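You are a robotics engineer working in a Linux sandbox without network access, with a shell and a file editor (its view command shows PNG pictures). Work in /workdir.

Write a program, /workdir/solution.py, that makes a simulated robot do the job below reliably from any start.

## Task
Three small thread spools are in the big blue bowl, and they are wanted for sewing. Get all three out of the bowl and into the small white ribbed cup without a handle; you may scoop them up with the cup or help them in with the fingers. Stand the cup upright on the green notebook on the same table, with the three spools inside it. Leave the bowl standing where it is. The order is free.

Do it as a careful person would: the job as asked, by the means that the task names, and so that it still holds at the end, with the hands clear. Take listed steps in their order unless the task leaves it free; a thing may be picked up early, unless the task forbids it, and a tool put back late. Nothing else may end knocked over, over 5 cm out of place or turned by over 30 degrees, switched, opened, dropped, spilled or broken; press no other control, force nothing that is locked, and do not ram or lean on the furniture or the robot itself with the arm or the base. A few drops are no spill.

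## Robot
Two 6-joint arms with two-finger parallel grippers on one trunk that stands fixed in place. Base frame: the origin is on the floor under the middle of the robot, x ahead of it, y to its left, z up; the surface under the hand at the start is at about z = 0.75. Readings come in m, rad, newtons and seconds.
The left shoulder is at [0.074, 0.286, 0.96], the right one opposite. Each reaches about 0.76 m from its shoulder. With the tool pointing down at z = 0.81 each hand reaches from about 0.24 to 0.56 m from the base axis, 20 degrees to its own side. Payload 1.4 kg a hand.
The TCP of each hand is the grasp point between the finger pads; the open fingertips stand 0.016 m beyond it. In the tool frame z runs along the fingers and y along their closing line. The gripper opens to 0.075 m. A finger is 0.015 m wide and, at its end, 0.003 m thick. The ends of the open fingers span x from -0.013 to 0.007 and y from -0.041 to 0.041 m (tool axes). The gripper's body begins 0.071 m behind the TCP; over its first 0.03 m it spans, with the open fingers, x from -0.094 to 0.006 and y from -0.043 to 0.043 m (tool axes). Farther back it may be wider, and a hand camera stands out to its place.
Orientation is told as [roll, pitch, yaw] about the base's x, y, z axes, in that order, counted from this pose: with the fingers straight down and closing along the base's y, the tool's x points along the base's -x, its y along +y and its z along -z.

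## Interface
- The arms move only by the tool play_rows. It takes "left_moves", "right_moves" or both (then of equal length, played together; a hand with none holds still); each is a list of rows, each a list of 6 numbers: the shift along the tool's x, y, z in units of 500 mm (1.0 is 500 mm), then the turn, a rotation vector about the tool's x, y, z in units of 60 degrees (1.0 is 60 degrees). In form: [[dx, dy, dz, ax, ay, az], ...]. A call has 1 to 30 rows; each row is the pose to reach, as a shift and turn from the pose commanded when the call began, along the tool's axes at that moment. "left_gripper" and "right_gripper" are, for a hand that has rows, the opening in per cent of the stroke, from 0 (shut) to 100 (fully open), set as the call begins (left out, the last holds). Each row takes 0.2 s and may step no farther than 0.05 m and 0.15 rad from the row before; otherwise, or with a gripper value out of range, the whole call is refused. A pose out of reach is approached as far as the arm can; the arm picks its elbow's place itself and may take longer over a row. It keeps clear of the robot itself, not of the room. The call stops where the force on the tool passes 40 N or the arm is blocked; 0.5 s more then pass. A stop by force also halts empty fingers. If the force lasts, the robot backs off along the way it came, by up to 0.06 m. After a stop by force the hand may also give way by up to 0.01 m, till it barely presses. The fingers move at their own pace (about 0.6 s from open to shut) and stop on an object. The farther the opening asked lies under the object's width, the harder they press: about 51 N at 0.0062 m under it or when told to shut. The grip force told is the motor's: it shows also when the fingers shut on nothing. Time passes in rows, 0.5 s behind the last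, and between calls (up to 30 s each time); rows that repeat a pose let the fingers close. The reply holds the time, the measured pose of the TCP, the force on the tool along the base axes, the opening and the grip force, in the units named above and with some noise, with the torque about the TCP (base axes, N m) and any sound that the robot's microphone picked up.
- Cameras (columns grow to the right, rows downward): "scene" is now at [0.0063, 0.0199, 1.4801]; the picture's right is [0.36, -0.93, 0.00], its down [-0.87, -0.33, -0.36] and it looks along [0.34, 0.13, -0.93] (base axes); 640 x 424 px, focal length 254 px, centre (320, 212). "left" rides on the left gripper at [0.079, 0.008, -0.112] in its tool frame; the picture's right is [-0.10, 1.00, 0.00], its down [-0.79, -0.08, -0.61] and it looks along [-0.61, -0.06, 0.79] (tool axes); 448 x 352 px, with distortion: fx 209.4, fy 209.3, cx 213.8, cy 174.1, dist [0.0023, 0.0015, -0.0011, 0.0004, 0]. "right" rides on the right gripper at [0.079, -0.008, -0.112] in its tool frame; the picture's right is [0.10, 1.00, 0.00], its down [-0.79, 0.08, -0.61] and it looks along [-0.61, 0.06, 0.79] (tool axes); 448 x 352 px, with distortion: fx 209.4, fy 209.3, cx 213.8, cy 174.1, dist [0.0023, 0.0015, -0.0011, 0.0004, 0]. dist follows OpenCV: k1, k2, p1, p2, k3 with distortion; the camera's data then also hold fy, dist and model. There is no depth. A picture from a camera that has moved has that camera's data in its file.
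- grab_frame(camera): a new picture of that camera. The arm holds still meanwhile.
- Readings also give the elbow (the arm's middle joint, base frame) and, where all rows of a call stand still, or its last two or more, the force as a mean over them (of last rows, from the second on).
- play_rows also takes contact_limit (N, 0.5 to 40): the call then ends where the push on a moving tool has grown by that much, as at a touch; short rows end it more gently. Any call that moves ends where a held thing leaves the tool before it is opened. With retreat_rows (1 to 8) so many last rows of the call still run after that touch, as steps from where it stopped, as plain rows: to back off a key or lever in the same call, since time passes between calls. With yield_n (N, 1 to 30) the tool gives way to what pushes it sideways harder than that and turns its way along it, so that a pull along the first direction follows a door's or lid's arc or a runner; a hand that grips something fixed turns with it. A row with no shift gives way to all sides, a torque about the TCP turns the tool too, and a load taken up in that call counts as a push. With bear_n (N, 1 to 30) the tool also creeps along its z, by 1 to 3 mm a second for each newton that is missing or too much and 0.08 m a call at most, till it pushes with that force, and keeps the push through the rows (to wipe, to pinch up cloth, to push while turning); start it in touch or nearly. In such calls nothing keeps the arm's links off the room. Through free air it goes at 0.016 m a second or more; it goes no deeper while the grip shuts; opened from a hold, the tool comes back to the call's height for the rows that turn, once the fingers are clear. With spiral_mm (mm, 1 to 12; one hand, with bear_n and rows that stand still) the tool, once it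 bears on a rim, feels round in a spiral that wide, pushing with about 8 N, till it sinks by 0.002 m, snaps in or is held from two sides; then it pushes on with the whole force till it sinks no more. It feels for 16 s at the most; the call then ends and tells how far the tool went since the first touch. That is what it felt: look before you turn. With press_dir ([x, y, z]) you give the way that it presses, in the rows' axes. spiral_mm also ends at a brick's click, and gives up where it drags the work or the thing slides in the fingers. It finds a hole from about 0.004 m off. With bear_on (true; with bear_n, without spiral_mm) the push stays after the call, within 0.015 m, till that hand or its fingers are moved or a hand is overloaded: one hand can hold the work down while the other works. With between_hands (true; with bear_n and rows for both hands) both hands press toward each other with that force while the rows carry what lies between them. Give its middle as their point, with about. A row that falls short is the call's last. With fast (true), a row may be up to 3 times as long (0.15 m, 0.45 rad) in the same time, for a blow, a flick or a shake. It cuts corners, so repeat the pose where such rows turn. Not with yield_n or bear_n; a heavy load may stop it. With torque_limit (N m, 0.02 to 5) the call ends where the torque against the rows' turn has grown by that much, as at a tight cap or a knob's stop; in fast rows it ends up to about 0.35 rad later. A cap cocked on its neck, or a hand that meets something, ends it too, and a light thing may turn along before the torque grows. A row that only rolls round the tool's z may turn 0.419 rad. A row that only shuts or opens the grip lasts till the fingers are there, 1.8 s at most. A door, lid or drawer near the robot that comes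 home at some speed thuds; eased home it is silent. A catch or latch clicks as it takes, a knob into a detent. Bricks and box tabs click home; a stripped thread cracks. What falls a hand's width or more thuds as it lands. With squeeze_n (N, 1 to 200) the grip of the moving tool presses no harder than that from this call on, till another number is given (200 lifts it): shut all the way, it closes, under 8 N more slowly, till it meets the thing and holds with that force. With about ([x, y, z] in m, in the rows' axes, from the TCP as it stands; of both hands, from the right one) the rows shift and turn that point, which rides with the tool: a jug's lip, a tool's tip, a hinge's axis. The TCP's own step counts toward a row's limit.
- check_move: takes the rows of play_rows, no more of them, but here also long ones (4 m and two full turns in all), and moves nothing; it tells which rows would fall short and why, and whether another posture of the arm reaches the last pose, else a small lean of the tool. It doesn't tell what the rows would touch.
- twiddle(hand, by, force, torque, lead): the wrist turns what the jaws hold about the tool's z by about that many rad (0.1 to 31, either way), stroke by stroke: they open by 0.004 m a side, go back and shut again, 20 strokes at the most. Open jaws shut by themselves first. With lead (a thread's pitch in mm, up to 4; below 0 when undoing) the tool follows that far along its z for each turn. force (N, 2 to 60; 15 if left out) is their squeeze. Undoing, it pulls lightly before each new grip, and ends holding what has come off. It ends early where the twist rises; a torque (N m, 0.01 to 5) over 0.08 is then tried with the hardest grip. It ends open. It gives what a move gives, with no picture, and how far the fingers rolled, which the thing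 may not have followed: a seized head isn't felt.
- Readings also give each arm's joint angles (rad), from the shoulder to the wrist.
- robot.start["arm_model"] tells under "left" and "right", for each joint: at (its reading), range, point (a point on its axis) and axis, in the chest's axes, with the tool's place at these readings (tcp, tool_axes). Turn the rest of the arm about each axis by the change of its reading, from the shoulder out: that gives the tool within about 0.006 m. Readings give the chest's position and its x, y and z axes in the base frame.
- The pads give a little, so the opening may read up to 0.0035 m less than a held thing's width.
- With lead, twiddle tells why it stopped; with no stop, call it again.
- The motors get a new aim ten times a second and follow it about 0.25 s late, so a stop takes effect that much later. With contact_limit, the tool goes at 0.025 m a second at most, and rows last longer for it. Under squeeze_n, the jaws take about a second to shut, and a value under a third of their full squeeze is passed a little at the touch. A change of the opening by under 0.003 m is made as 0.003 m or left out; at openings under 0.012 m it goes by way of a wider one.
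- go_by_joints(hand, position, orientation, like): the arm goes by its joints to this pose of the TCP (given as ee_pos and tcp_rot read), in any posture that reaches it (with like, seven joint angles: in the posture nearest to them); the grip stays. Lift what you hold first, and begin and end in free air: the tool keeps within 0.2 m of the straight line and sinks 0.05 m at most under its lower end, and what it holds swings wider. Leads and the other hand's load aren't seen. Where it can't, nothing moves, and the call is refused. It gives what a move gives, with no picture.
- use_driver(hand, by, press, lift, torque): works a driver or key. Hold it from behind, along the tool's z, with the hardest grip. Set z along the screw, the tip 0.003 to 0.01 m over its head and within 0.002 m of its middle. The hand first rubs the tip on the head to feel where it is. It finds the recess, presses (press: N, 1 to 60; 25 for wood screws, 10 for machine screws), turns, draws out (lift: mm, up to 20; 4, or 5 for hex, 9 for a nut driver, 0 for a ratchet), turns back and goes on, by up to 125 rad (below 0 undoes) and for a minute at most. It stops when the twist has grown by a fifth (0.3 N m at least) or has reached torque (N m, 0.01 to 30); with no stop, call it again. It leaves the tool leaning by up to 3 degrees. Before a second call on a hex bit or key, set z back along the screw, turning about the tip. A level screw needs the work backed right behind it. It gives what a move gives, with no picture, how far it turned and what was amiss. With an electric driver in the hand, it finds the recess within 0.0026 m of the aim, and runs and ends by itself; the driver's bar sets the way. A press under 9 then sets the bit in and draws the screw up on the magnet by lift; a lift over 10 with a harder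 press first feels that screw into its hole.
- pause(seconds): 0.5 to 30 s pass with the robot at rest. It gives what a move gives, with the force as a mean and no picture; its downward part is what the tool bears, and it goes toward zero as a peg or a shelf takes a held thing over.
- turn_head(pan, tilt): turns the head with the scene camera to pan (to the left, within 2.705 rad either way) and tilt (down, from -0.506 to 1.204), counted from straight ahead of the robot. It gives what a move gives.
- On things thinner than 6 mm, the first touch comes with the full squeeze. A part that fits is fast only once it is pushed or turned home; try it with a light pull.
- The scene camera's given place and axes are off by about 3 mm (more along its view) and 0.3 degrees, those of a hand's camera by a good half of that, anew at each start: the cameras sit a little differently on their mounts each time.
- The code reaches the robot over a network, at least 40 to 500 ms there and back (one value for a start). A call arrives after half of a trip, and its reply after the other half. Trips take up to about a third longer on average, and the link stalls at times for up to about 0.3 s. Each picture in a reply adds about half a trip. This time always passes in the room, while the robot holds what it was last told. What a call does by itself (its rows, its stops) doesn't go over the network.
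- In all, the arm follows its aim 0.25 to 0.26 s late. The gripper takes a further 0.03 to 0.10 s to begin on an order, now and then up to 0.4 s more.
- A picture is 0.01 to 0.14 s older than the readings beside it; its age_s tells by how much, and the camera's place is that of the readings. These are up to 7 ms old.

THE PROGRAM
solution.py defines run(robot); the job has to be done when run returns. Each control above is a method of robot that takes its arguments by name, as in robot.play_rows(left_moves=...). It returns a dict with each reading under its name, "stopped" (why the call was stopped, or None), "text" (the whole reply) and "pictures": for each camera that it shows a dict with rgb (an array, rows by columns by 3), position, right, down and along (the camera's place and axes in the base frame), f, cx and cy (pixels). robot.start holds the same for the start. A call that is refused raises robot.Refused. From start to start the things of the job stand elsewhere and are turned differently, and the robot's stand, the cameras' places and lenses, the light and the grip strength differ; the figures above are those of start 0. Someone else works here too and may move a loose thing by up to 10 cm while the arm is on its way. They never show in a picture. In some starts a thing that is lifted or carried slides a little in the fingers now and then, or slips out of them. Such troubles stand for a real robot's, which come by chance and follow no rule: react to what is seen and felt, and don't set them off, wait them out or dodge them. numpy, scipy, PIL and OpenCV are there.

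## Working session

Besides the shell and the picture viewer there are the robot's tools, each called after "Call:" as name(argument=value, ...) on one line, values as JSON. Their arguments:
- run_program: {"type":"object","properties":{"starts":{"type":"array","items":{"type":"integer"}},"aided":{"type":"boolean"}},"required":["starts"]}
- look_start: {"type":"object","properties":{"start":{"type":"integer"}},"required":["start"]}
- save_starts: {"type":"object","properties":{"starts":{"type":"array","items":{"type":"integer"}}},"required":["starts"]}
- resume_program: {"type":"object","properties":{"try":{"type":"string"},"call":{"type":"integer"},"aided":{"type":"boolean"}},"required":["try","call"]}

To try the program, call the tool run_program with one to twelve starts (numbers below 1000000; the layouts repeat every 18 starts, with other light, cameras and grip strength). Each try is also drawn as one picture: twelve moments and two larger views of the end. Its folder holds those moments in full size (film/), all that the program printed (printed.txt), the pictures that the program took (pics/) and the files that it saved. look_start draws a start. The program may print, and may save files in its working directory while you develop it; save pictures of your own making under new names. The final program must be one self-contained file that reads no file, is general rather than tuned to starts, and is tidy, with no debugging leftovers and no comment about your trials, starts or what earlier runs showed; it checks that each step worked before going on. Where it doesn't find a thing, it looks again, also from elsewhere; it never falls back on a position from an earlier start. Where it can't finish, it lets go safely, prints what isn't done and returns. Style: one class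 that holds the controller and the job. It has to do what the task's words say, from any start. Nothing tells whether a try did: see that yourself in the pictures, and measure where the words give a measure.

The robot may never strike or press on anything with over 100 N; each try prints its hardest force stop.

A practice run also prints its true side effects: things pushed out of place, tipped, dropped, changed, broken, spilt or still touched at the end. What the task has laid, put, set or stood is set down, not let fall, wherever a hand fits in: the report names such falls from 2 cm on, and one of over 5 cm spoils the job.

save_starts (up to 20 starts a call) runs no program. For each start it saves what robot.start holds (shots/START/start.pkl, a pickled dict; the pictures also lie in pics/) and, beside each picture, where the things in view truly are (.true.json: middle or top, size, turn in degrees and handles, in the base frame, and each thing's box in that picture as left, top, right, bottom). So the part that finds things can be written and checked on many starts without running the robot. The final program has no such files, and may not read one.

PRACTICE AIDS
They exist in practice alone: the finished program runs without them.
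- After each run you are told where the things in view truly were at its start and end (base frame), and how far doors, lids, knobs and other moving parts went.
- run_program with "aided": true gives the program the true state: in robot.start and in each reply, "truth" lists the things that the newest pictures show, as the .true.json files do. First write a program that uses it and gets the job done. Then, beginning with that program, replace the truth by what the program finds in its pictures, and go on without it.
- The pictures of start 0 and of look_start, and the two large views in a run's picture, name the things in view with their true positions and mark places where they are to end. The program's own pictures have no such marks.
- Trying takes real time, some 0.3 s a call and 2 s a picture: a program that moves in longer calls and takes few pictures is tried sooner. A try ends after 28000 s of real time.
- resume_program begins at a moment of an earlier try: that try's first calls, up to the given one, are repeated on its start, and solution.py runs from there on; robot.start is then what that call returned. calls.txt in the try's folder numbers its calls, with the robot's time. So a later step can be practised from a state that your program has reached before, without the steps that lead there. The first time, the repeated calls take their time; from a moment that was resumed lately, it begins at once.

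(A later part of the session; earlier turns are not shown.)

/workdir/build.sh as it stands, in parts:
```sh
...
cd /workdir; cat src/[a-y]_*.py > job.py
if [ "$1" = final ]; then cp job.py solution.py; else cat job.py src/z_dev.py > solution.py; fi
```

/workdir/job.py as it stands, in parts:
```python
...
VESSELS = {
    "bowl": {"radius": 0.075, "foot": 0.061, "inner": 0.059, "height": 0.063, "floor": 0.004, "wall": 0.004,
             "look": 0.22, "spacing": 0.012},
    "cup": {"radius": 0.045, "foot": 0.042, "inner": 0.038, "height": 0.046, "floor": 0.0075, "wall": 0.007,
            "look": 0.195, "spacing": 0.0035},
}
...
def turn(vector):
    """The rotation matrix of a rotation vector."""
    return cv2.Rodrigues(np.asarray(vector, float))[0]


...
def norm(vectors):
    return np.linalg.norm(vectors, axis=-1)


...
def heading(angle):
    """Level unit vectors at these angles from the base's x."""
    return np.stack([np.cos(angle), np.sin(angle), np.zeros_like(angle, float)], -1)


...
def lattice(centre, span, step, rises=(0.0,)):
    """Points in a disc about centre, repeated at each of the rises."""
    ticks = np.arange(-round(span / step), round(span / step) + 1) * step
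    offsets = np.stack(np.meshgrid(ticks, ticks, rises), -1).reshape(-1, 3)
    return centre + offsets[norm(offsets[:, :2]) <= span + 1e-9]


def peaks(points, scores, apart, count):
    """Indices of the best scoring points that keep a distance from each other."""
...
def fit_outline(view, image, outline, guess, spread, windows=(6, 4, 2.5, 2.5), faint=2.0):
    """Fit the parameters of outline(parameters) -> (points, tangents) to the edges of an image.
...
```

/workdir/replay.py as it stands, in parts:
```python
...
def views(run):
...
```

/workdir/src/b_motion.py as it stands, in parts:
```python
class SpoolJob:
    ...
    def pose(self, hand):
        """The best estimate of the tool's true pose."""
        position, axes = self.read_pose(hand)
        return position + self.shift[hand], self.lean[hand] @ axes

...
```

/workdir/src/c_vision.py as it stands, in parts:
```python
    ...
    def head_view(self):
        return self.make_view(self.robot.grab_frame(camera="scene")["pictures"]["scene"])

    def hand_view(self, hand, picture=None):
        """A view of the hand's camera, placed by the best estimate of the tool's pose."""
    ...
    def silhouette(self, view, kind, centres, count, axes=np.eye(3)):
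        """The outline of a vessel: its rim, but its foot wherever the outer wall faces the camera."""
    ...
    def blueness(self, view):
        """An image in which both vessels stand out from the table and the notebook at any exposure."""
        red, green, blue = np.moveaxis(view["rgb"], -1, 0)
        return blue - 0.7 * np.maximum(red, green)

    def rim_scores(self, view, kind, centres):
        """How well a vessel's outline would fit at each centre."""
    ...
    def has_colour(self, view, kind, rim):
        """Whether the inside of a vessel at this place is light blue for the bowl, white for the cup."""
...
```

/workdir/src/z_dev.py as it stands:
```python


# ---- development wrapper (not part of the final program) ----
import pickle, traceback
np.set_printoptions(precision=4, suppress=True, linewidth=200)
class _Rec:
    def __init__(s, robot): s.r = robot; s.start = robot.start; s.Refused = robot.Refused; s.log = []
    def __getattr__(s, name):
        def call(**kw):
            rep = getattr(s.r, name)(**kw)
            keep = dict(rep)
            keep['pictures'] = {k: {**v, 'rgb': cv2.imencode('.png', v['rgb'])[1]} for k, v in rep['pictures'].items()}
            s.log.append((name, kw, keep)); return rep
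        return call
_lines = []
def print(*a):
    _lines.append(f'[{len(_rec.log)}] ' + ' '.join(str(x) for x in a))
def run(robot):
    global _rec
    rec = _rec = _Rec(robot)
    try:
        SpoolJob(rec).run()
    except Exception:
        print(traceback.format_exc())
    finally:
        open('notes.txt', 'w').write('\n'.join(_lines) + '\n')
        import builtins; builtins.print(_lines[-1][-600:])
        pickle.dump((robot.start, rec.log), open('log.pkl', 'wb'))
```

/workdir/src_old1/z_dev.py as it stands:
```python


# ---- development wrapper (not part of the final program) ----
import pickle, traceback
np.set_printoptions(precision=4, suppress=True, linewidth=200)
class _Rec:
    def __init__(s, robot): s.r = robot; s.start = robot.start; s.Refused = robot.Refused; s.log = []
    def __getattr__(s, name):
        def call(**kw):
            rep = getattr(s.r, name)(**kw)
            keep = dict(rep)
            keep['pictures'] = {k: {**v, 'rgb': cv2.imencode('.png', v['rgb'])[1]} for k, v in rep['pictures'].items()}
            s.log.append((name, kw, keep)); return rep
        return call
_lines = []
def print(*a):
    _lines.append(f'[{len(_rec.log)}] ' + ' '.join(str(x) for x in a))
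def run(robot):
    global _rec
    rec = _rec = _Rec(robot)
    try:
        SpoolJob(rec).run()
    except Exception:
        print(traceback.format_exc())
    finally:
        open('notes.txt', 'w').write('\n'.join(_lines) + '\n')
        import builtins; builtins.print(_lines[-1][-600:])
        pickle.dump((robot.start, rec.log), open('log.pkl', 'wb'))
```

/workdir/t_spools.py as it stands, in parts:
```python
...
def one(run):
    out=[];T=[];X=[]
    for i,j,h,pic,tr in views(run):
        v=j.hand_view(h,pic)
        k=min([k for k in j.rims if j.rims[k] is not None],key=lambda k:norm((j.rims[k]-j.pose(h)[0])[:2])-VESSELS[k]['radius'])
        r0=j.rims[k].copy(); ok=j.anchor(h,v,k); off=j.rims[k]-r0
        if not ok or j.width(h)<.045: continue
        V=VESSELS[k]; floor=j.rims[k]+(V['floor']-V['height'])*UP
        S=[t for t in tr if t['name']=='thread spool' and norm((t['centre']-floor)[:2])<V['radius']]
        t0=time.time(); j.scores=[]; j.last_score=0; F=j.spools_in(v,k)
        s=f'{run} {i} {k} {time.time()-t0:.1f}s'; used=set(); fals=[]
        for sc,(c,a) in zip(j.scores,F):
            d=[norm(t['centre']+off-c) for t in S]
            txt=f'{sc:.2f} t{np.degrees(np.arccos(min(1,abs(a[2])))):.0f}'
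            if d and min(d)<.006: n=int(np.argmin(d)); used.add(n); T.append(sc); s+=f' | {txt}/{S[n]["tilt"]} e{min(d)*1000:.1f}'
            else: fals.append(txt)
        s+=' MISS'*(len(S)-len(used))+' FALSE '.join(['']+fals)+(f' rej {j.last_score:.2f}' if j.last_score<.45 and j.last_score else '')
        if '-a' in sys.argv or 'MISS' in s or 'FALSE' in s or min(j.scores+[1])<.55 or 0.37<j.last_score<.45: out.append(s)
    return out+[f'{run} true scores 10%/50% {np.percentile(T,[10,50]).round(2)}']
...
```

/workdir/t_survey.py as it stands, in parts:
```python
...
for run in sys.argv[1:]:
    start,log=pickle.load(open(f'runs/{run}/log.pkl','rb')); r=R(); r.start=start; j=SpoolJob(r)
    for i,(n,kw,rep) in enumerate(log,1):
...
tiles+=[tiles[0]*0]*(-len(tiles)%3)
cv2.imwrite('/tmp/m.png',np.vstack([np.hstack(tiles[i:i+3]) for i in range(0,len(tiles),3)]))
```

Call:
run_program(starts=[2,3,4,6], aided=true)

```text
start 2: the program ran to its end; ended at 279 s after 257 calls; force stops 0; side effects: none; picture: runs/006_start2/film.png
truly, at the start (base frame, m): thread spool middle [0.57, -0.08, 0.775], turned 90.0 degrees; sorting dish middle [0.608, -0.339, 0.773], turned -175.0 degrees; thread spool middle [0.57, -0.02, 0.775], turned 90.0 degrees; thread spool middle [0.52, -0.05, 0.775], turned 90.0 degrees; notebook middle [0.496, 0.234, 0.756], turned 164.0 degrees; washing bowl middle [0.55, -0.05, 0.781], turned 90.0 degrees
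truly, at the end (base frame, m): thread spool middle [0.497, 0.242, 0.792], turned -103.0 degrees; sorting dish middle [0.475, 0.24, 0.786], turned -103.0 degrees; thread spool middle [0.463, 0.24, 0.792], turned 89.0 degrees; thread spool middle [0.478, 0.263, 0.792], turned 147.0 degrees; notebook middle [0.496, 0.234, 0.756], turned 164.0 degrees
truly, parts that move: roller drum turns from 0 (shut) to 360 (open) degrees: 0.6 at the start, 0.6 to 0.6 on the way, 0.6 at the end
[257] Done: the cup stands on the notebook with all three spools in it. 1

start 3: the program ran to its end; ended at 355 s after 289 calls; force stops 0; side effects: none; picture: runs/006_start3/film.png
truly, at the start (base frame, m): thread spool middle [0.52, -0.03, 0.775], turned 90.0 degrees; sorting dish middle [0.495, -0.293, 0.773], turned -8.0 degrees; thread spool middle [0.52, 0.03, 0.775], turned 90.0 degrees; thread spool middle [0.47, 0.0, 0.775], turned 90.0 degrees; notebook middle [0.414, 0.36, 0.756], turned -111.0 degrees; washing bowl middle [0.5, 0.0, 0.781], turned 90.0 degrees; roller drum middle [0.625, 0.2, 0.766], turned to 0.6 degrees (shut 0.0, open 360.0); rubber roller middle [0.634, 0.134, 0.762], turned 98.0 degrees; felt pen cap middle [0.682, -0.265, 0.888], turned -141.0 degrees; felt pen cap middle [0.681, -0.283, 0.894], turned -91.0 degrees; gel pen cap middle [0.692, -0.247, 0.882], turned 172.0 degrees; felt pen cap middle [0.692, -0.3, 0.886], turned -41.0 degrees; ballpoint pen cap middle [0.706, -0.237, 0.876], turned 128.0 degrees; felt pen middle [0.691, -0.266, 0.827], turned -141.0 degrees; felt pen middle [0.69, -0.281, 0.83], turned -91.0 degrees
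truly, at the end (base frame, m): thread spool middle [0.419, 0.327, 0.792], turned -89.0 degrees; sorting dish middle [0.401, 0.335, 0.786], turned 93.0 degrees; thread spool middle [0.389, 0.327, 0.792], turned 90.0 degrees; thread spool middle [0.4, 0.356, 0.792], turned 152.0 degrees; notebook middle [0.414, 0.36, 0.756], turned -111.0 degrees; rubber stamp middle [0.61, 0.485, 0.789], turned 105.0 degrees
truly, parts that move: roller drum turns from 0 (shut) to 360 (open) degrees: 0.6 at the start, 0.6 to 0.6 on the way, 0.6 at the end
[289] Done: the cup stands on the notebook with all three spools in it. 2

start 4: the program ran to its end; ended at 409 s after 323 calls; force stops 0; side effects: none; picture: runs/006_start4/film.png
truly, at the start (base frame, m): thread spool middle [0.47, -0.13, 0.775], turned 90.0 degrees; sorting dish middle [0.503, -0.321, 0.773], turned 127.0 degrees; thread spool middle [0.47, -0.07, 0.775], turned 90.0 degrees; thread spool middle [0.42, -0.1, 0.775], turned 90.0 degrees; notebook middle [0.367, 0.238, 0.756], turned 126.0 degrees; washing bowl middle [0.45, -0.1, 0.781], turned 90.0 degrees; felt pen cap middle [0.631, -0.365, 0.888], turned -141.0 degrees; gel pen cap middle [0.642, -0.347, 0.882], turned 172.0 degrees; felt pen cap middle [0.631, -0.384, 0.894], turned -91.0 degrees; ballpoint pen cap middle [0.656, -0.337, 0.876], turned 127.0 degrees; felt pen cap middle [0.642, -0.401, 0.886], turned -41.0 degrees; roller drum middle [0.575, 0.1, 0.766], turned to 0.6 degrees (shut 0.0, open 360.0); felt pen middle [0.64, -0.366, 0.827], turned -141.0 degrees; permanent marker cap middle [0.67, -0.374, 0.877], turned 90.0 degrees; felt pen middle [0.64, -0.381, 0.83], turned -91.0 degrees; rubber roller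 middle [0.584, 0.034, 0.762], turned 98.0 degrees
truly, at the end (base frame, m): thread spool middle [0.371, 0.226, 0.792], turned -168.0 degrees; sorting dish middle [0.366, 0.237, 0.786], turned -144.0 degrees; thread spool middle [0.343, 0.24, 0.792], turned -65.0 degrees; thread spool middle [0.37, 0.258, 0.792], turned 149.0 degrees; notebook middle [0.367, 0.238, 0.756], turned 126.0 degrees; rubber stamp middle [0.56, 0.385, 0.789], turned 105.0 degrees; ink pad lid middle [0.578, 0.578, 0.752], turned to 180.0 degrees (shut 0.0, open 180.0)
truly, parts that move: roller drum turns from 0 (shut) to 360 (open) degrees: 0.6 at the start, 0.6 to 0.6 on the way, 0.6 at the end; ink pad lid turns from 0 (shut) to 180 (open) degrees: 180 at the start, 180 to 180 on the way, 180 at the end
[323] Done: the cup stands on the notebook with all three spools in it. 2

start 6: the program ran to its end; ended at 229 s after 222 calls; force stops 0; side effects: none; picture: runs/006_start6/film.png
truly, at the start (base frame, m): thread spool middle [0.57, -0.08, 0.775], turned 90.0 degrees; sorting dish middle [0.535, -0.278, 0.773], turned 22.0 degrees; thread spool middle [0.57, -0.02, 0.775], turned 90.0 degrees; thread spool middle [0.52, -0.05, 0.775], turned 90.0 degrees; notebook middle [0.509, 0.269, 0.756], turned 19.0 degrees; washing bowl middle [0.55, -0.05, 0.781], turned 90.0 degrees
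truly, at the end (base frame, m): thread spool middle [0.519, 0.267, 0.792], turned -136.0 degrees; sorting dish middle [0.509, 0.273, 0.786], turned 95.0 degrees; thread spool middle [0.486, 0.274, 0.792], turned 79.0 degrees; thread spool middle [0.51, 0.296, 0.792], turned 166.0 degrees; notebook middle [0.509, 0.269, 0.756], turned 19.0 degrees
truly, parts that move: roller drum turns from 0 (shut) to 360 (open) degrees: 0.6 at the start, 0.6 to 0.6 on the way, 0.6 at the end
[222] Done: the cup stands on the notebook with all three spools in it. 0
```

```bash
cd /workdir && python - <<'EOF'
p='src/z_dev.py'; s=open(p).read()
s=s.replace("' '.join(str(x) for x in a))","' '.join(str(x) for x in a).replace('array','').replace('np.float64','').replace('\\n',' '))")
open(p,'w').write(s)
EOF
for r in 2 3 4; do echo == $r; grep -v "home\|left \|held cup" runs/006_start$r/notes.txt | sed 's/array//g; s/np.float64//g; s/  */ /g; s/, (\[0., 0., 1.\])//g' | cut -c1-210; done; python ev.py 006_start{2,3,4,6}
```

```text
== 2
[4] survey {'bowl': ([ 0.5502, -0.0446, 0.813 ]), 'cup': ([ 0.6077, -0.3336, 0.796 ])} (([0.492, 0.24 , 0.763]), (2.84))
[6] inspect cup []
[8] inspect bowl [(([ 0.022 , -0.0292, -0.0375]), ([-0., 0., 1.])), (([-0.0292, -0.0011, -0.0375]), ([-0., 0., 1.])), (([ 0.0194, 0.0309, -0.0375]), ([-0., 0., 1.]))]
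[8] loading place [ 0.408 -0.008 0.75 ] cup [ 0.6077 -0.3336 0.796 ] False
[10] inspect cup []
[10] pinch [-0.0016 0.0402 -0.0141] gap 0.133111494925996 1.844028596342318
[43] down 0.0003473279286638764
[47] cup now [ 0.4078 -0.0194 0.796 ] goal [ 0.408 -0.008 0.75 ]
[49] inspect cup []
[51] inspect bowl [(([-0.0294, -0.0007, -0.0375])), (([ 0.0217, -0.0294, -0.0375]), ([-0., 0., 1.])), (([ 0.0196, 0.0308, -0.0375]), ([-0., 0., 1.]))]
[51] loading place [0.408 0. 0.75 ] cup [ 0.4078 -0.0194 0.796 ] True
[51] pick (([ 0.521 , -0.0455, 0.7755])) gap 0.006198517088139219 1.1970037384382208
[63] slot [ 0.0137 0.0152 -0.0395] gap 0.003550492780596519 0.08007444053135182 held (([0.0018, 0. , 0.0211]), ([-0.3828, 0. , -0.9238]))
[86] inspect cup [(([ 0.0136, 0.0147, -0.017 ]), ([ 0., -0., 1.]))]
[88] inspect bowl [(([ 0.0217, -0.0292, -0.0375]), ([-0., 0., 1.])), (([ 0.0193, 0.0309, -0.0375]), ([-0., 0., 1.]))]
[88] loading place [0.408 0. 0.75 ] cup [ 0.4078 -0.0194 0.796 ] True
[88] pick (([ 0.5721, -0.074 , 0.7755])) gap 0.006035136218820321 1.7879499382568813
[105] slot [ 0.0091 -0.0167 -0.0395] gap 0.0034786806902441614 0.7416247429823868 held (([ 0.0093, -0. , 0.0239]), ([-0.5015, 0. , -0.8651]))
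[131] inspect cup [(([ 0.0093, -0.0185, -0.017 ]), ([-0., -0., 1.])), (([ 0.0138, 0.0148, -0.017 ]), ([ 0., -0., 1.]))]
[133] inspect bowl [(([ 0.0194, 0.0308, -0.0375]))]
[133] loading place [0.408 0. 0.75 ] cup [ 0.4078 -0.0194 0.796 ] True
[133] pick (([ 0.5698, -0.0139, 0.7755])) gap 0.009562525344022474 1.879737497308628
[150] slot [-0.0122 0.0015 -0.0395] gap 0.00019113602303587633 3.1229501368198673 held (([0.001 , 0. , 0.0207]), ([-0.5759, 0. , -0.8175]))
[175] inspect cup [(([-0.0102, 0.0012, -0.017 ]), ([ 0., -0., 1.])), (([ 0.0094, -0.0188, -0.017 ]), ([-0., -0., 1.])), (([ 0.0144, 0.0152, -0.017 ]), ([-0., -0., 1.]))]
[179] inspect cup [(([-0.01 , 0.0017, -0.017 ]), ([-0., 0., 1.])), (([ 0.0154, 0.0139, -0.017 ]), ([-0., 0., 1.])), (([ 0.0078, -0.0194, -0.017 ]))]
[179] pinch [-0.0313 -0.0256 -0.0099] gap 0.002464930645914019 2.012851779023957
[213] survey {'bowl': ([ 0.5506, -0.0448, 0.813 ]), 'cup': ([0.439 , 0.0947, 0.796 ])} (([0.492, 0.24 , 0.763]), (2.84))
[215] inspect cup [(([-0.0096, 0.0049, -0.017 ])), (([ 0.0141, 0.0196, -0.017 ]), ([-0., -0., 1.])), (([ 0.0224, -0.0067, -0.017 ]), ([ 0., -0., 1.]))]
[219] inspect cup [(([-0.0095, 0.005 , -0.017 ])), (([ 0.0143, 0.0197, -0.017 ]), ([ 0., -0., 1.])), (([ 0.0227, -0.007 , -0.017 ]))]
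[219] pinch [-0.0243 -0.0323 -0.0139] gap 0.004697341868092021 1.284564262844297
[244] notebook (([0.492, 0.24 , 0.763]), (2.84)) (([0.478, 0.246, 0.763]), (2.88))
[249] down 0.002106762594955902
[253] cup now [0.4764 0.2456 0.809 ] goal [0.478 0.246 0.763]
[255] inspect cup [(([-0.0107, 0.0004, -0.017 ])), (([ 0.0051, 0.0235, -0.017 ]), ([ 0., -0., 1.])), (([ 0.0229, 0.0017, -0.017 ]), ([ 0., -0., 1.]))]
[257] Done: the cup stands on the notebook with all three spools in it. 1
== 3
[4] survey {'bowl': ([0.4894, 0.0047, 0.813 ]), 'cup': ([ 0.4841, -0.2858, 0.796 ])} (([0.404, 0.358, 0.763]), (1.2))
[6] inspect cup []
[8] inspect bowl [(([ 0.0227, -0.0285, -0.0375]), ([-0., 0., 1.])), (([-0.0296, -0.0018, -0.0375])), (([ 0.0182, 0.0314, -0.0375]), ([-0., 0., 1.]))]
[8] loading place [ 0.352 -0.032 0.75 ] cup [ 0.4841 -0.2858 0.796 ] False
[10] inspect cup []
[10] pinch [-0.0073 0.0398 -0.0139] gap 0.14220433806770325 0.9412918096788774
[38] down 0.003027313414871391
[42] cup now [ 0.3609 -0.0526 0.796 ] goal [ 0.352 -0.032 0.75 ]
[44] inspect cup []
[46] inspect bowl [(([ 0.0225, -0.0288, -0.0375]), ([-0., -0., 1.])), (([-0.0292, -0.0016, -0.0375])), (([ 0.0186, 0.0314, -0.0375]), ([ 0., -0., 1.]))]
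[46] loading place [ 0.352 -0.032 0.75 ] cup [ 0.3609 -0.0526 0.796 ] True
[46] pick (([0.4603, 0.0031, 0.7755])) gap 0.007256416408691705 0.9070490311079433
[63] slot [ 0.0152 0.0122 -0.0395] gap 0.003787612860333272 0.1459320277304183 held (([0.0025, 0. , 0.0219]), ([-0.3002, 0. , -0.9539]))
[88] inspect cup [(([ 0.0178, 0.0111, -0.017 ]), ([ 0., -0., 1.]))]
[90] inspect bowl [(([ 0.0226, -0.0286, -0.0375]), ([-0., 0., 1.])), (([ 0.0186, 0.0314, -0.0375]))]
[90] loading place [ 0.352 -0.032 0.75 ] cup [ 0.3609 -0.0526 0.796 ] True
[90] pick (([ 0.5121, -0.0239, 0.7755])) gap 0.005668268317947636 1.531308730625969
[108] slot [-0.003 -0.0137 -0.0395] gap 0.0034019774521906235 1.8544377639103822 held (([0.0018, 0. , 0.0184]), ([-0.3893, 0. , -0.9211]))
[124] Setback: the cup is not seen where it was.
[124] slot [-0.0024 -0.0024 -0.06 ] gap 0.012017315072942689 0.5129535608177063 held (([0.0018, 0. , 0.0184]), ([-0.3893, 0. , -0.9211]))
[161] survey {'bowl': ([0.4895, 0.0046, 0.813 ]), 'cup': ([ 0.361 , -0.0526, 0.796 ])} (([0.404, 0.358, 0.763]), (1.2))
[163] inspect cup [(([ 0.018 , 0.0116, -0.017 ]), ([ 0., -0., 1.]))]
[165] Setback: the bowl has moved.
[167] survey {'bowl': ([0.4895, 0.0046, 0.813 ]), 'cup': ([ 0.3609, -0.0526, 0.796 ])} (([0.404, 0.358, 0.763]), (1.2))
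[169] inspect cup [(([ 0.0175, 0.0109, -0.017 ]), ([-0., -0., 1.]))]
[171] inspect bowl [(([-0.004 , -0.0036, -0.0375]), ([-0., 0., 1.])), (([ 0.0185, 0.0316, -0.0375]), ([ 0., -0., 1.]))]
[171] loading place [ 0.352 -0.032 0.75 ] cup [ 0.3609 -0.0526 0.796 ] True
[171] pick (([0.4855, 0.001 , 0.7755])) gap 0.011451701162828431 1.2324625613409874
[188] slot [ 0.0046 -0.0182 -0.0395] gap 0.0024694820034390414 1.429997226277437 held (([ 0.0035, -0. , 0.0249]), ([-0.3653, -0. , -0.9309]))
[212] inspect cup [(([ 0.0042, -0.0202, -0.017 ]), ([ 0., -0., 1.])), (([ 0.0175, 0.0112, -0.017 ]), ([ 0., -0., 1.]))]
[214] inspect bowl [(([ 0.0183, 0.031 , -0.0375]))]
[214] loading place [ 0.352 -0.032 0.75 ] cup [ 0.3609 -0.0526 0.796 ] True
[214] pick (([0.5078, 0.0357, 0.7755])) gap 0.011484530972599735 1.5841619076698716
[226] slot [-0.0122 0.0061 -0.0395] gap 0.0025544856190522092 1.7335218611976042 held (([ 0.0037, -0. , 0.0218]), ([-0.5095, 0. , -0.8605]))
[252] inspect cup [(([ 0.004 , -0.0205, -0.017 ]), ([ 0., -0., 1.])), (([-0.0162, 0.01 , -0.0136]), ([ 0.1081, -0.3179, 0.942 ])), (([ 0.0177, 0.0112, -0.017 ]), ([-0., 0., 1.]))]
[256] inspect cup [(([-0.0138, 0.0054, -0.017 ]), ([-0., 0., 1.])), (([ 0.022 , 0.0079, -0.0135]), ([-0.2612, 0.1883, 0.9467])), (([ 0.0033, -0.0199, -0.017 ]), ([ 0., -0., 1.]))]
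[256] pinch [-0.0338 -0.022 0.0021] gap 0.0032228482398021525 2.4538894100749538
[276] notebook (([0.404, 0.358, 0.763]), (1.2)) None
[281] down 0.002166818700306883
[285] cup now [0.3934 0.3368 0.809 ] goal [0.404 0.358 0.763]
[287] inspect cup [(([-0.0115, -0.0098, -0.017 ]), ([-0., -0., 1.])), (([ 0.0039, 0.0237, -0.0135]), ([-0.2543, -0.2355, 0.938 ])), (([ 0.0189, -0.0086, -0.017 ]), ([ 0., -0., 1.]))]
[289] Done: the cup stands on the notebook with all three spools in it. 2
== 4
[4] survey {'bowl': ([ 0.4551, -0.1026, 0.813 ]), 'cup': ([ 0.5086, -0.3239, 0.796 ])} (([0.3707, 0.2347, 0.763 ]), (2.2))
[6] inspect cup []
[8] inspect bowl [(([ 0.0203, -0.0302, -0.0375]), ([-0., -0., 1.])), (([-0.0296, 0.0001, -0.0375]), ([-0., 0., 1.])), (([ 0.0204, 0.03 , -0.0375]))]
[8] loading place [ 0.336 -0.024 0.75 ] cup [ 0.5086 -0.3239 0.796 ] False
[10] inspect cup []
[10] pinch [-0.0038 0.0403 -0.0139] gap 0.07195544229103808 1.0657296183088105
[38] down 0.004652486505738906
[42] cup now [ 0.3384 -0.0265 0.796 ] goal [ 0.336 -0.024 0.75 ]
[44] inspect cup []
[46] inspect bowl [(([ 0.0205, -0.0304, -0.0375]), ([-0., 0., 1.])), (([ 0.0205, 0.03 , -0.0375])), (([-0.0296, 0.0001, -0.0375]), ([-0., 0., 1.]))]
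[46] loading place [ 0.336 -0.024 0.75 ] cup [ 0.3384 -0.0265 0.796 ] True
[46] pick (([ 0.4256, -0.1026, 0.7755])) gap 0.007794754587155289 0.9000000000000012
[58] slot [ 0.0152 0.0137 -0.0395] gap 0.003558553170830639 0.0649254237261809 held (([-0.0002, 0. , 0.0218]), ([-0.2823, 0. , -0.9593]))
[85] inspect cup [(([ 0.0162, 0.0133, -0.017 ]), ([-0., -0., 1.]))]
[87] inspect bowl [(([ 0.0205, -0.0304, -0.0375]), ([-0., -0., 1.])), (([ 0.0203, 0.0301, -0.0375]), ([ 0., -0., 1.]))]
[87] loading place [ 0.336 -0.024 0.75 ] cup [ 0.3384 -0.0265 0.796 ] True
[87] pick (([ 0.4755, -0.0726, 0.7755])) gap 0.006182215050343481 0.9000000000000012
[99] slot [ 0.003 -0.0152 -0.0395] gap 0.003434171387839571 1.0992129637762706 held (([0.0029, 0. , 0.0215]), ([-0.3042, -0. , -0.9526]))
[113] Setback: the cup is not seen where it was.
[113] slot [-0.0024 0.0024 -0.06 ] gap 0.011917410799996838 0.7923419848711709 held (([0.0029, 0. , 0.0215]), ([-0.3042, -0. , -0.9526]))
[145] survey {'bowl': ([ 0.4552, -0.1028, 0.813 ]), 'cup': ([ 0.3384, -0.0264, 0.796 ])} (([0.3707, 0.2347, 0.763 ]), (2.2))
[147] inspect cup [(([ 0.0163, 0.0133, -0.017 ]), ([-0., -0., 1.]))]
[149] inspect bowl [(([ 0.0203, -0.0305, -0.0375]), ([-0., -0., 1.])), (([-0.0006, 0.0015, -0.0375]))]
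[149] loading place [ 0.336 -0.024 0.75 ] cup [ 0.3384 -0.0264 0.796 ] True
[149] pick (([ 0.4546, -0.1013, 0.7755])) gap 0.0067525463338431145 1.299999999999999
[165] slot [-0.0046 -0.0122 -0.0395] gap 0.003499629661047081 1.9959640862365893 held (([0.0002, 0. , 0.0207]), ([-0.3129, -0. , -0.9493]))
[179] Setback: the cup is not seen where it was.
[179] slot [-0.0024 0.0024 -0.06 ] gap 0.012213111626220729 0.8994511067296456 held (([0.0002, 0. , 0.0207]), ([-0.3129, -0. , -0.9493]))
[209] survey {'bowl': ([ 0.4553, -0.1028, 0.813 ]), 'cup': ([ 0.3385, -0.0263, 0.796 ])} (([0.3707, 0.2347, 0.763 ]), (2.2))
[211] inspect cup [(([ 0.016 , 0.0131, -0.017 ]), ([-0., 0., 1.]))]
[213] inspect bowl [(([ 0.0203, -0.03 , -0.0375]), ([-0., -0., 1.])), (([-0.003 , 0.0061, -0.0375]))]
[213] loading place [ 0.336 -0.024 0.75 ] cup [ 0.3385 -0.0263 0.796 ] True
[213] pick (([ 0.4756, -0.1328, 0.7755])) gap 0.005692916887872707 1.392124933638187
[224] slot [-0.0046 -0.0106 -0.0395] gap 0.003668856627089769 1.9799000420228214 held (([0.0014, 0. , 0.0223]), ([-0.2845, 0. , -0.9587]))
[248] inspect cup [(([-0.0053, -0.0106, -0.017 ]), ([ 0., -0., 1.])), (([ 0.0155, 0.0136, -0.017 ]), ([-0., -0., 1.]))]
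[250] inspect bowl [(([-0.0031, 0.006 , -0.0375]))]
[250] loading place [ 0.336 -0.024 0.75 ] cup [ 0.3385 -0.0263 0.796 ] True
[250] pick (([ 0.4521, -0.0968, 0.7755])) gap 0.024299105621100388 0.9000000000000012
[260] slot [-0.0182 0.0152 -0.0395] gap 0.0002783201071918434 2.643897463249824 held (([0.0017, 0. , 0.0221]), ([-0.3103, -0. , -0.9506]))
[284] inspect cup [(([-0.0055, -0.0106, -0.017 ]), ([ 0., -0., 1.])), (([ 0.0159, 0.0131, -0.017 ]), ([-0., -0., 1.])), (([-0.0155, 0.018 , -0.017 ]), ([-0., -0., 1.]))]
[288] inspect cup [(([-0.015 , 0.0172, -0.017 ])), (([ 0.0166, 0.0129, -0.017 ]), ([-0., -0., 1.])), (([-0.0045, -0.0115, -0.017 ]), ([ 0., -0., 1.]))]
[288] pinch [-0.0377 -0.0146 -0.0059] gap 0.0024611259325270727 2.117770839840272
[309] notebook (([0.3707, 0.2347, 0.763 ]), (2.2)) None
[315] down 0.0008881634493731472
[319] cup now [0.3733 0.2334 0.809 ] goal [0.3707 0.2347 0.763 ]
[321] inspect cup [(([-0.0228, 0.003 , -0.017 ]), ([-0., -0., 1.])), (([ 0.0046, -0.0117, -0.017 ]), ([-0., -0., 1.])), (([ 0.0042, 0.0211, -0.017 ]), ([-0., 0., 1.]))]
[323] Done: the cup stands on the notebook with all three spools in it. 2
== 006_start2
34 sorting dish in hand [ 0.008 -0.043  0.016] -> [ 0.028 -0.043  0.036] tilt 1 2 w 0.0064 0.0035 at [0.478, -0.212, 0.774] rows 12
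36 sorting dish in hand [ 0.028 -0.043  0.036] -> [ 0.036 -0.036  0.042] tilt 2 15 w 0.0035 0.0032 at [0.403, -0.102, 0.787] rows 11
42 sorting dish in hand [ 0.037 -0.035  0.044] -> [ 0.035 -0.038  0.041] tilt 15 10 w 0.0032 0.0032 at [0.408, -0.026, 0.779] rows 2
44 sorting dish moved [ 0.409 -0.027  0.778] [-0.002  0.002 -0.005] tcp [0.395 0.016 0.83 ]
107 thread spool in hand [ 0.013 -0.004  0.027] -> [0.016 0.005 0.021] tilt 1 3 w 0.0265 0.0265 at [0.418, -0.048, 0.854] rows 20
209 STOP stopped in row 6 (left hand): the held thing left the tool; the commanded pose is now the measured one w 0.0
209 sorting dish in hand [0.005 0.041 0.015] -> [0.026 0.007 0.048] tilt 0 0 w 0.0055 0.0 at [0.438, 0.089, 0.773] rows 7
== 006_start3
28 sorting dish in hand [ 0.006 -0.041  0.015] -> [ 0.007 -0.048  0.014] tilt 0 3 w 0.0064 0.0062 at [0.429, -0.2, 0.79] rows 9
30 sorting dish in hand [ 0.007 -0.048  0.014] -> [ 0.009 -0.052  0.012] tilt 3 4 w 0.0062 0.0062 at [0.389, -0.123, 0.795] rows 7
110 thread spool in hand [ 0.009 -0.008  0.024] -> [ 0.019 -0.002  0.017] tilt 0 2 w 0.0264 0.0264 at [0.368, -0.079, 0.856] rows 12
126 thread spool in hand [0.017 0.    0.018] -> [ 0.015 -0.004  0.02 ] tilt 3 1 w 0.0264 0.0264 at [0.5, 0.003, 0.857] rows 6
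190 thread spool in hand [ 0.016 -0.011  0.03 ] -> [0.02  0.008 0.025] tilt 1 4 w 0.0268 0.0268 at [0.37, -0.08, 0.854] rows 14
228 thread spool in hand [ 0.018 -0.009  0.027] -> [-0.004 -0.013  0.033] tilt 1 4 w 0.0268 0.0268 at [0.366, -0.056, 0.857] rows 11
273 sorting dish in hand [0.013 0.053 0.031] -> [0.009 0.05  0.03 ] tilt 1 3 w 0.0056 0.0056 at [0.356, 0.143, 0.805] rows 10
275 sorting dish in hand [0.009 0.05  0.03 ] -> [0.009 0.04  0.028] tilt 3 6 w 0.0056 0.0056 at [0.396, 0.335, 0.806] rows 14
== 006_start4
181 thread spool in hand [-0.     0.     0.021] -> [0.003 0.003 0.019] tilt 4 1 w 0.0267 0.0267 at [0.448, -0.095, 0.852] rows 20
== 006_start6
108 thread spool in hand [0.002 0.004 0.016] -> [ 0.003 -0.002  0.02 ] tilt 1 2 w 0.0267 0.0267 at [0.418, -0.029, 0.845] rows 17
```

```bash
cd /workdir && cat > pics.py <<'EOF'
"""python pics.py RUN:a-b RUN:call ... : montage of logged pictures"""
import pickle,sys,cv2,numpy as np
ims=[]; cache={}
for arg in sys.argv[1:]:
    run,r=arg.split(':')
    if run not in cache: cache[run]=pickle.load(open(f'runs/{run}/log.pkl','rb'))[1]
    log=cache[run]
    for part in r.split(','):
      a=[int(x) for x in part.split('-')]
      for i in range(a[0],min(a[-1],len(log))+1):
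        for k,p in log[i-1][2]['pictures'].items():
            im=cv2.resize(cv2.imdecode(p['rgb'],1)[...,::-1],(400,314),interpolation=cv2.INTER_AREA); cv2.putText(im,f'{run} {i} {k}',(3,305),0,.55,(0,0,255),2); ims.append(im)
ims+= [ims[0]*0]*(-len(ims)%4)
cv2.imwrite('/tmp/m.png',np.vstack([np.hstack(ims[i:i+4]) for i in range(0,len(ims),4)]))
EOF
python pics.py 006_start3:111-124,165,276 006_start4:102-113,179,309 006_start2:244; grep -A12 '^\[108\]' runs/006_start3/notes.txt | cut -c1-150
```

```text
[108] slot [-0.003  -0.0137 -0.0395] gap 0.0034019774521906235 1.8544377639103822 held (array([0.0018, 0.    , 0.0184]), array([-0.3893,  0.    , -0.9
[114] home 0.053 [-0.0012  0.0095 -0.022 ] [-0.0095 -0.0125 -0.0083] [-0.003  -0.0012 -0.0025]
[118] home 0.053 [-0.0028 -0.0024 -0.0021] [-0.0097 -0.0114 -0.0087] [-0.0001  0.0014 -0.0024]
[120] home 0.053 [ 0.0014  0.0019 -0.0022] [-0.0112 -0.0119 -0.0089] [-0.0007  0.0004 -0.0001]
[123] left -0.0006523429549247783 [-0.001   0.0007  0.0007]
[124] Setback: the cup is not seen where it was.
[124] slot [-0.0024 -0.0024 -0.06  ] gap 0.012017315072942689 0.5129535608177063 held (array([0.0018, 0.    , 0.0184]), array([-0.3893,  0.    , -0.92
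[129] home 0.053 [-0.0022 -0.0052 -0.0288] [-0.0132 -0.0056 -0.0078] [-0.0001 -0.001   0.0004]
[133] home 0.053 [-0.0011  0.0013  0.0019] [-0.0123 -0.0078 -0.0093] [-0.001   0.0008  0.0017]
[136] left 0.0007760020593700068 [-0.0009  0.0005 -0.0008]
[140] home 0.024 [-0.0037  0.0012 -0.002 ] [-0.0094 -0.0085 -0.0081] [-0.0034 -0.0007 -0.0035]
[144] home 0.024 [-0.0041 -0.0009 -0.0033] [-0.0088 -0.0083 -0.0083] [ 0.0013  0.002  -0.    ]
[148] home 0.024 [ 0.0018  0.0031 -0.0004] [-0.0093 -0.0094 -0.008 ] [-0.0004  0.0005  0.0016]
```

View /tmp/m.png

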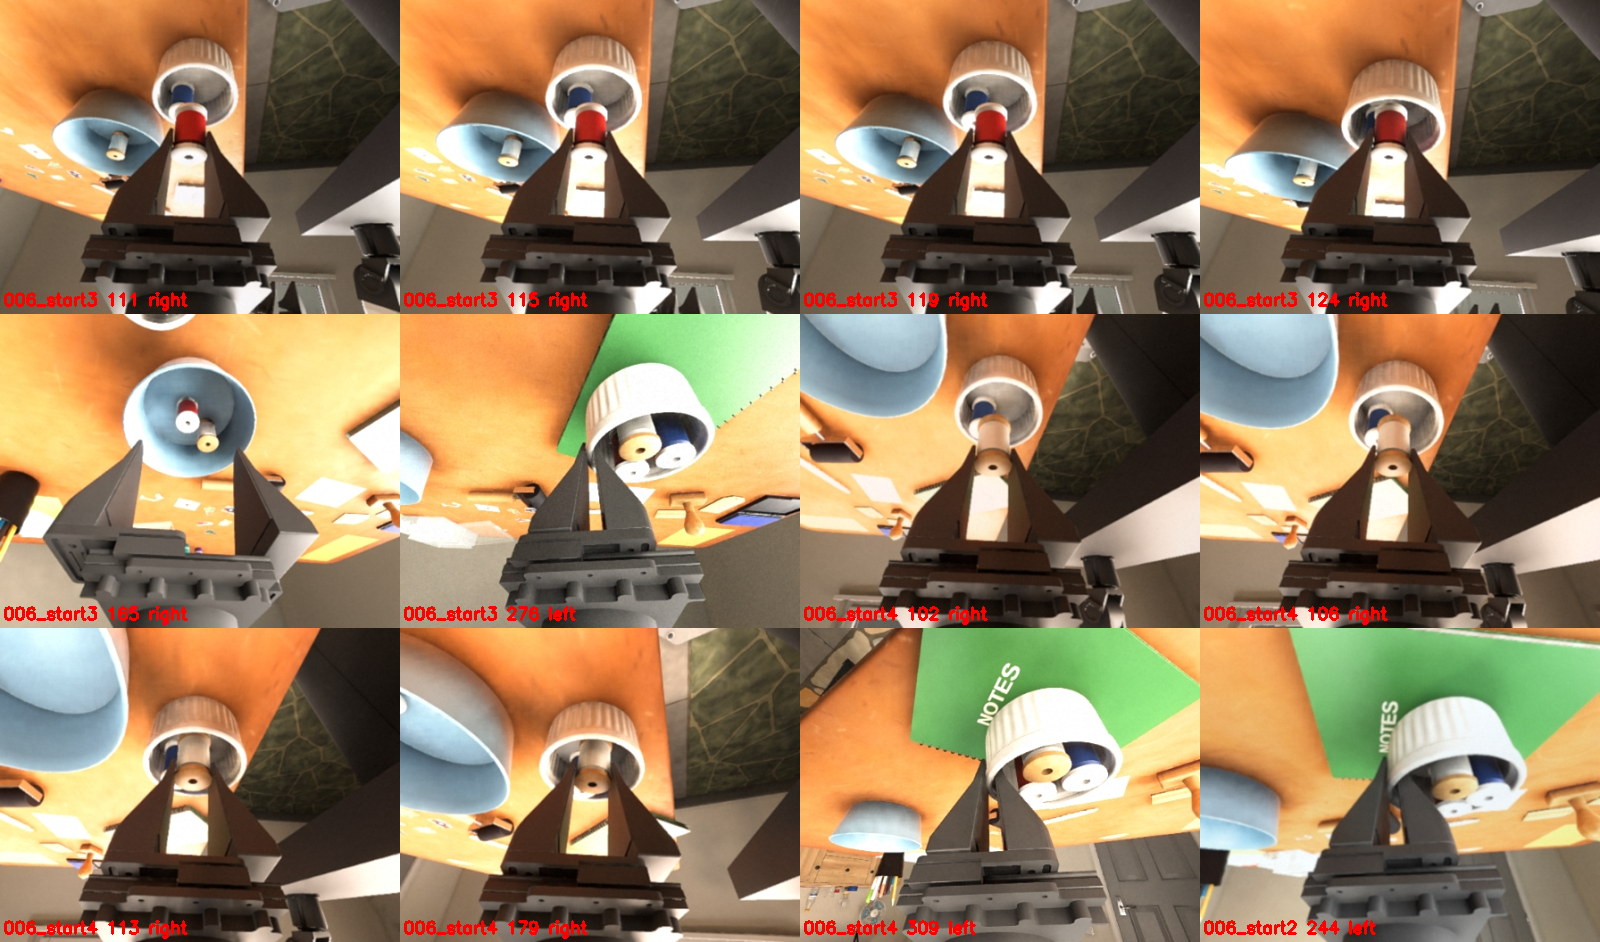

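```bash
cd /workdir && cat > t_rim.py <<'EOF'
"""support and colour share of true rim fits and of fits sought in the wrong place"""
import sys
from replay import *
rng=np.random.default_rng(0)
def fit(j,view,kind,centres):
    def outline(x): return j.silhouette(view,kind,x[:3],120,turn([x[3],x[4],0.]))
    scores=j.rim_scores(view,kind,centres); out=[]
    for index in peaks(centres,scores,0.012,5):
        if scores[index]<.7*scores.max(): break
        x,on=fit_outline(view,j.blueness(view),outline,np.r_[centres[index],0,0],[.02,.02,.02,.05,.05]); out.append((on.mean(),x,j.has_colour(view,kind,x[:3])))
    return max(out,key=lambda o:o[0])
T=[];F=[]
for run in sys.argv[1:]:
    for i,j,h,pic,tr in views(run):
        v=j.hand_view(h,pic)
        k=min([k for k in j.rims if j.rims[k] is not None],key=lambda k:norm((j.rims[k]-j.pose(h)[0])[:2])-VESSELS[k]['radius'])
        L=lambda c:lattice(c,.045,.003,np.arange(-2,3)*.007)
        s,x,c=fit(j,v,k,L(j.rims[k])); T.append((s,c,k=='cup'))
        if s<.5 or not c: print(run,i,k,'support',round(s,2),'colour',c,x[:3]-j.rims[k],x[3:])
        s,x,c=fit(j,v,k,L(j.rims[k]+rng.uniform(.06,.1)*heading(rng.uniform(0,7))))
        if norm(x[:3]-j.rims[k])>.035 and np.hypot(x[3],x[4])<.3:
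            F.append((s,c,k=='cup'))
            if s>.36: print('   false',run,i,k,round(s,2),c,x[:3]-j.rims[k],x[3:])
T=np.array(T,float);F=np.array(F,float)
for k in (0,1): print('cup' if k else 'bowl','true',np.percentile(T[T[:,2]==k,0],[0,2,10,50]),'false',np.percentile(F[F[:,2]==k,0],[50,90,98,100]))
EOF
python t_rim.py 006_start{3,4} > /tmp/a.txt & python t_rim.py 006_start{2,6} 005_start1 > /tmp/b.txt; wait; cat /tmp/a.txt /tmp/b.txt
```

```text
   false 006_start3 27 cup 0.5 True [ 0.0676 -0.0296 -0.0081] [ 0.0925 -0.0288]
   false 006_start3 29 cup 0.52 True [ 0.0731 -0.005  -0.0108] [0.065  0.0153]
   false 006_start3 55 bowl 0.39 True [ 0.0637  0.0442 -0.0026] [0.0209 0.0805]
006_start3 100 bowl support 0.48 colour True [0.007  0.0139 0.0064] [ 0.0169 -0.0294]
006_start3 124 cup support 0.76 colour False [0.0018 0.0159 0.0084] [ 0.0228 -0.0687]
   false 006_start3 130 bowl 0.44 True [0.027  0.0268 0.0052] [ 0.0459 -0.0032]
006_start3 137 bowl support 0.41 colour True [0.005  0.0192 0.0133] [ 0.0202 -0.0041]
   false 006_start3 141 bowl 0.42 True [ 0.0412  0.0304 -0.0003] [0.0814 0.0097]
006_start3 145 bowl support 0.48 colour True [0.0064 0.0204 0.0143] [0.0274 0.0136]
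   false 006_start3 145 bowl 0.37 True [0.0043 0.0301 0.0177] [-0.0314  0.0464]
   false 006_start3 165 bowl 0.47 True [ 0.1003  0.0545 -0.0099] [0.0138 0.066 ]
   false 006_start3 181 bowl 0.39 True [0.0299 0.0228 0.007 ] [0.0175 0.03  ]
   false 006_start3 220 bowl 0.37 True [ 0.1036  0.0595 -0.0096] [-0.0247  0.0983]
   false 006_start3 272 cup 0.57 True [ 0.0964 -0.0122  0.0191] [0.0087 0.0322]
   false 006_start3 274 cup 0.48 True [ 0.0493 -0.0071 -0.0173] [-0.1367  0.0457]
   false 006_start4 61 cup 0.39 False [0.0695 0.0496 0.0161] [0.0029 0.0245]
   false 006_start4 71 cup 0.37 False [ 0.1045 -0.0502  0.0178] [-0.0396 -0.077 ]
006_start4 113 cup support 0.82 colour False [-0.0009 -0.0001  0.0003] [0.0406 0.0452]
   false 006_start4 147 cup 0.37 False [ 0.1101 -0.0914 -0.021 ] [0.0027 0.0067]
006_start4 179 cup support 0.83 colour False [-0.0007 -0.0007  0.0003] [0.0199 0.0489]
   false 006_start4 233 cup 0.37 True [ 0.055  -0.0779  0.005 ] [ 0.0166 -0.0131]
   false 006_start4 288 cup 0.48 False [ 0.1092 -0.066  -0.0129] [0.0192 0.0324]
bowl true [0.4083 0.4723 0.5167 0.7   ] false [0.175  0.3917 0.4502 0.4667]
cup true [0.5167 0.623  0.725  0.8583] false [0.2083 0.3692 0.5205 0.575 ]
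   false 006_start2 16 cup 0.52 True [ 0.0508 -0.0188 -0.0135] [-0.0222  0.0939]
   false 006_start2 20 cup 0.48 True [ 0.0479 -0.0114 -0.0129] [-0.0625  0.1274]
   false 006_start2 57 bowl 0.52 True [ 0.0655  0.0148 -0.0108] [0.02   0.0732]
   false 006_start2 139 bowl 0.42 True [ 0.0604 -0.0035 -0.0071] [ 0.0727 -0.0019]
   false 006_start2 179 cup 0.42 False [ 0.063   0.0841 -0.0196] [0.0039 0.0001]
006_start2 206 cup support 0.48 colour True [ 0.0026 -0.0033  0.002 ] [0.032  0.0304]
   false 006_start2 240 cup 0.46 True [ 0.0388  0.0078 -0.0126] [-0.0781 -0.0061]
006_start2 242 cup support 0.48 colour True [ 0.0029  0.0001 -0.0008] [ 0.0208 -0.0165]
   false 006_start2 242 cup 0.42 True [ 0.1026  0.0187 -0.0147] [0.0171 0.0622]
   false 006_start6 113 cup 0.38 False [ 0.1034 -0.0414  0.0301] [-0.0034 -0.0773]
   false 006_start6 157 cup 0.42 False [ 0.0865 -0.0072  0.024 ] [-0.0479  0.0836]
   false 006_start6 185 cup 0.4 True [ 0.0709 -0.0065  0.0031] [-0.0269  0.0594]
   false 005_start1 19 cup 0.38 False [0.0334 0.0269 0.0148] [-0.0061  0.0117]
   false 005_start1 56 bowl 0.48 True [ 0.0329  0.0084 -0.0107] [-0.0465  0.0918]
   false 005_start1 64 cup 0.39 True [-0.0059  0.0686  0.0164] [-0.0707  0.0761]
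005_start1 67 cup support 0.78 colour False [0.002  0.0007 0.0009] [0.0415 0.0246]
   false 005_start1 67 cup 0.41 True [-0.051  0.078 -0.011] [-0.0362 -0.0138]
   false 005_start1 88 cup 0.46 False [0.0991 0.034  0.016 ] [ 0.0115 -0.0602]
bowl true [0.5083 0.5083 0.5717 0.7083] false [0.2083 0.4    0.502  0.5167]
cup true [0.475  0.5455 0.6725 0.8667] false [0.25  0.4   0.465 0.525]
```

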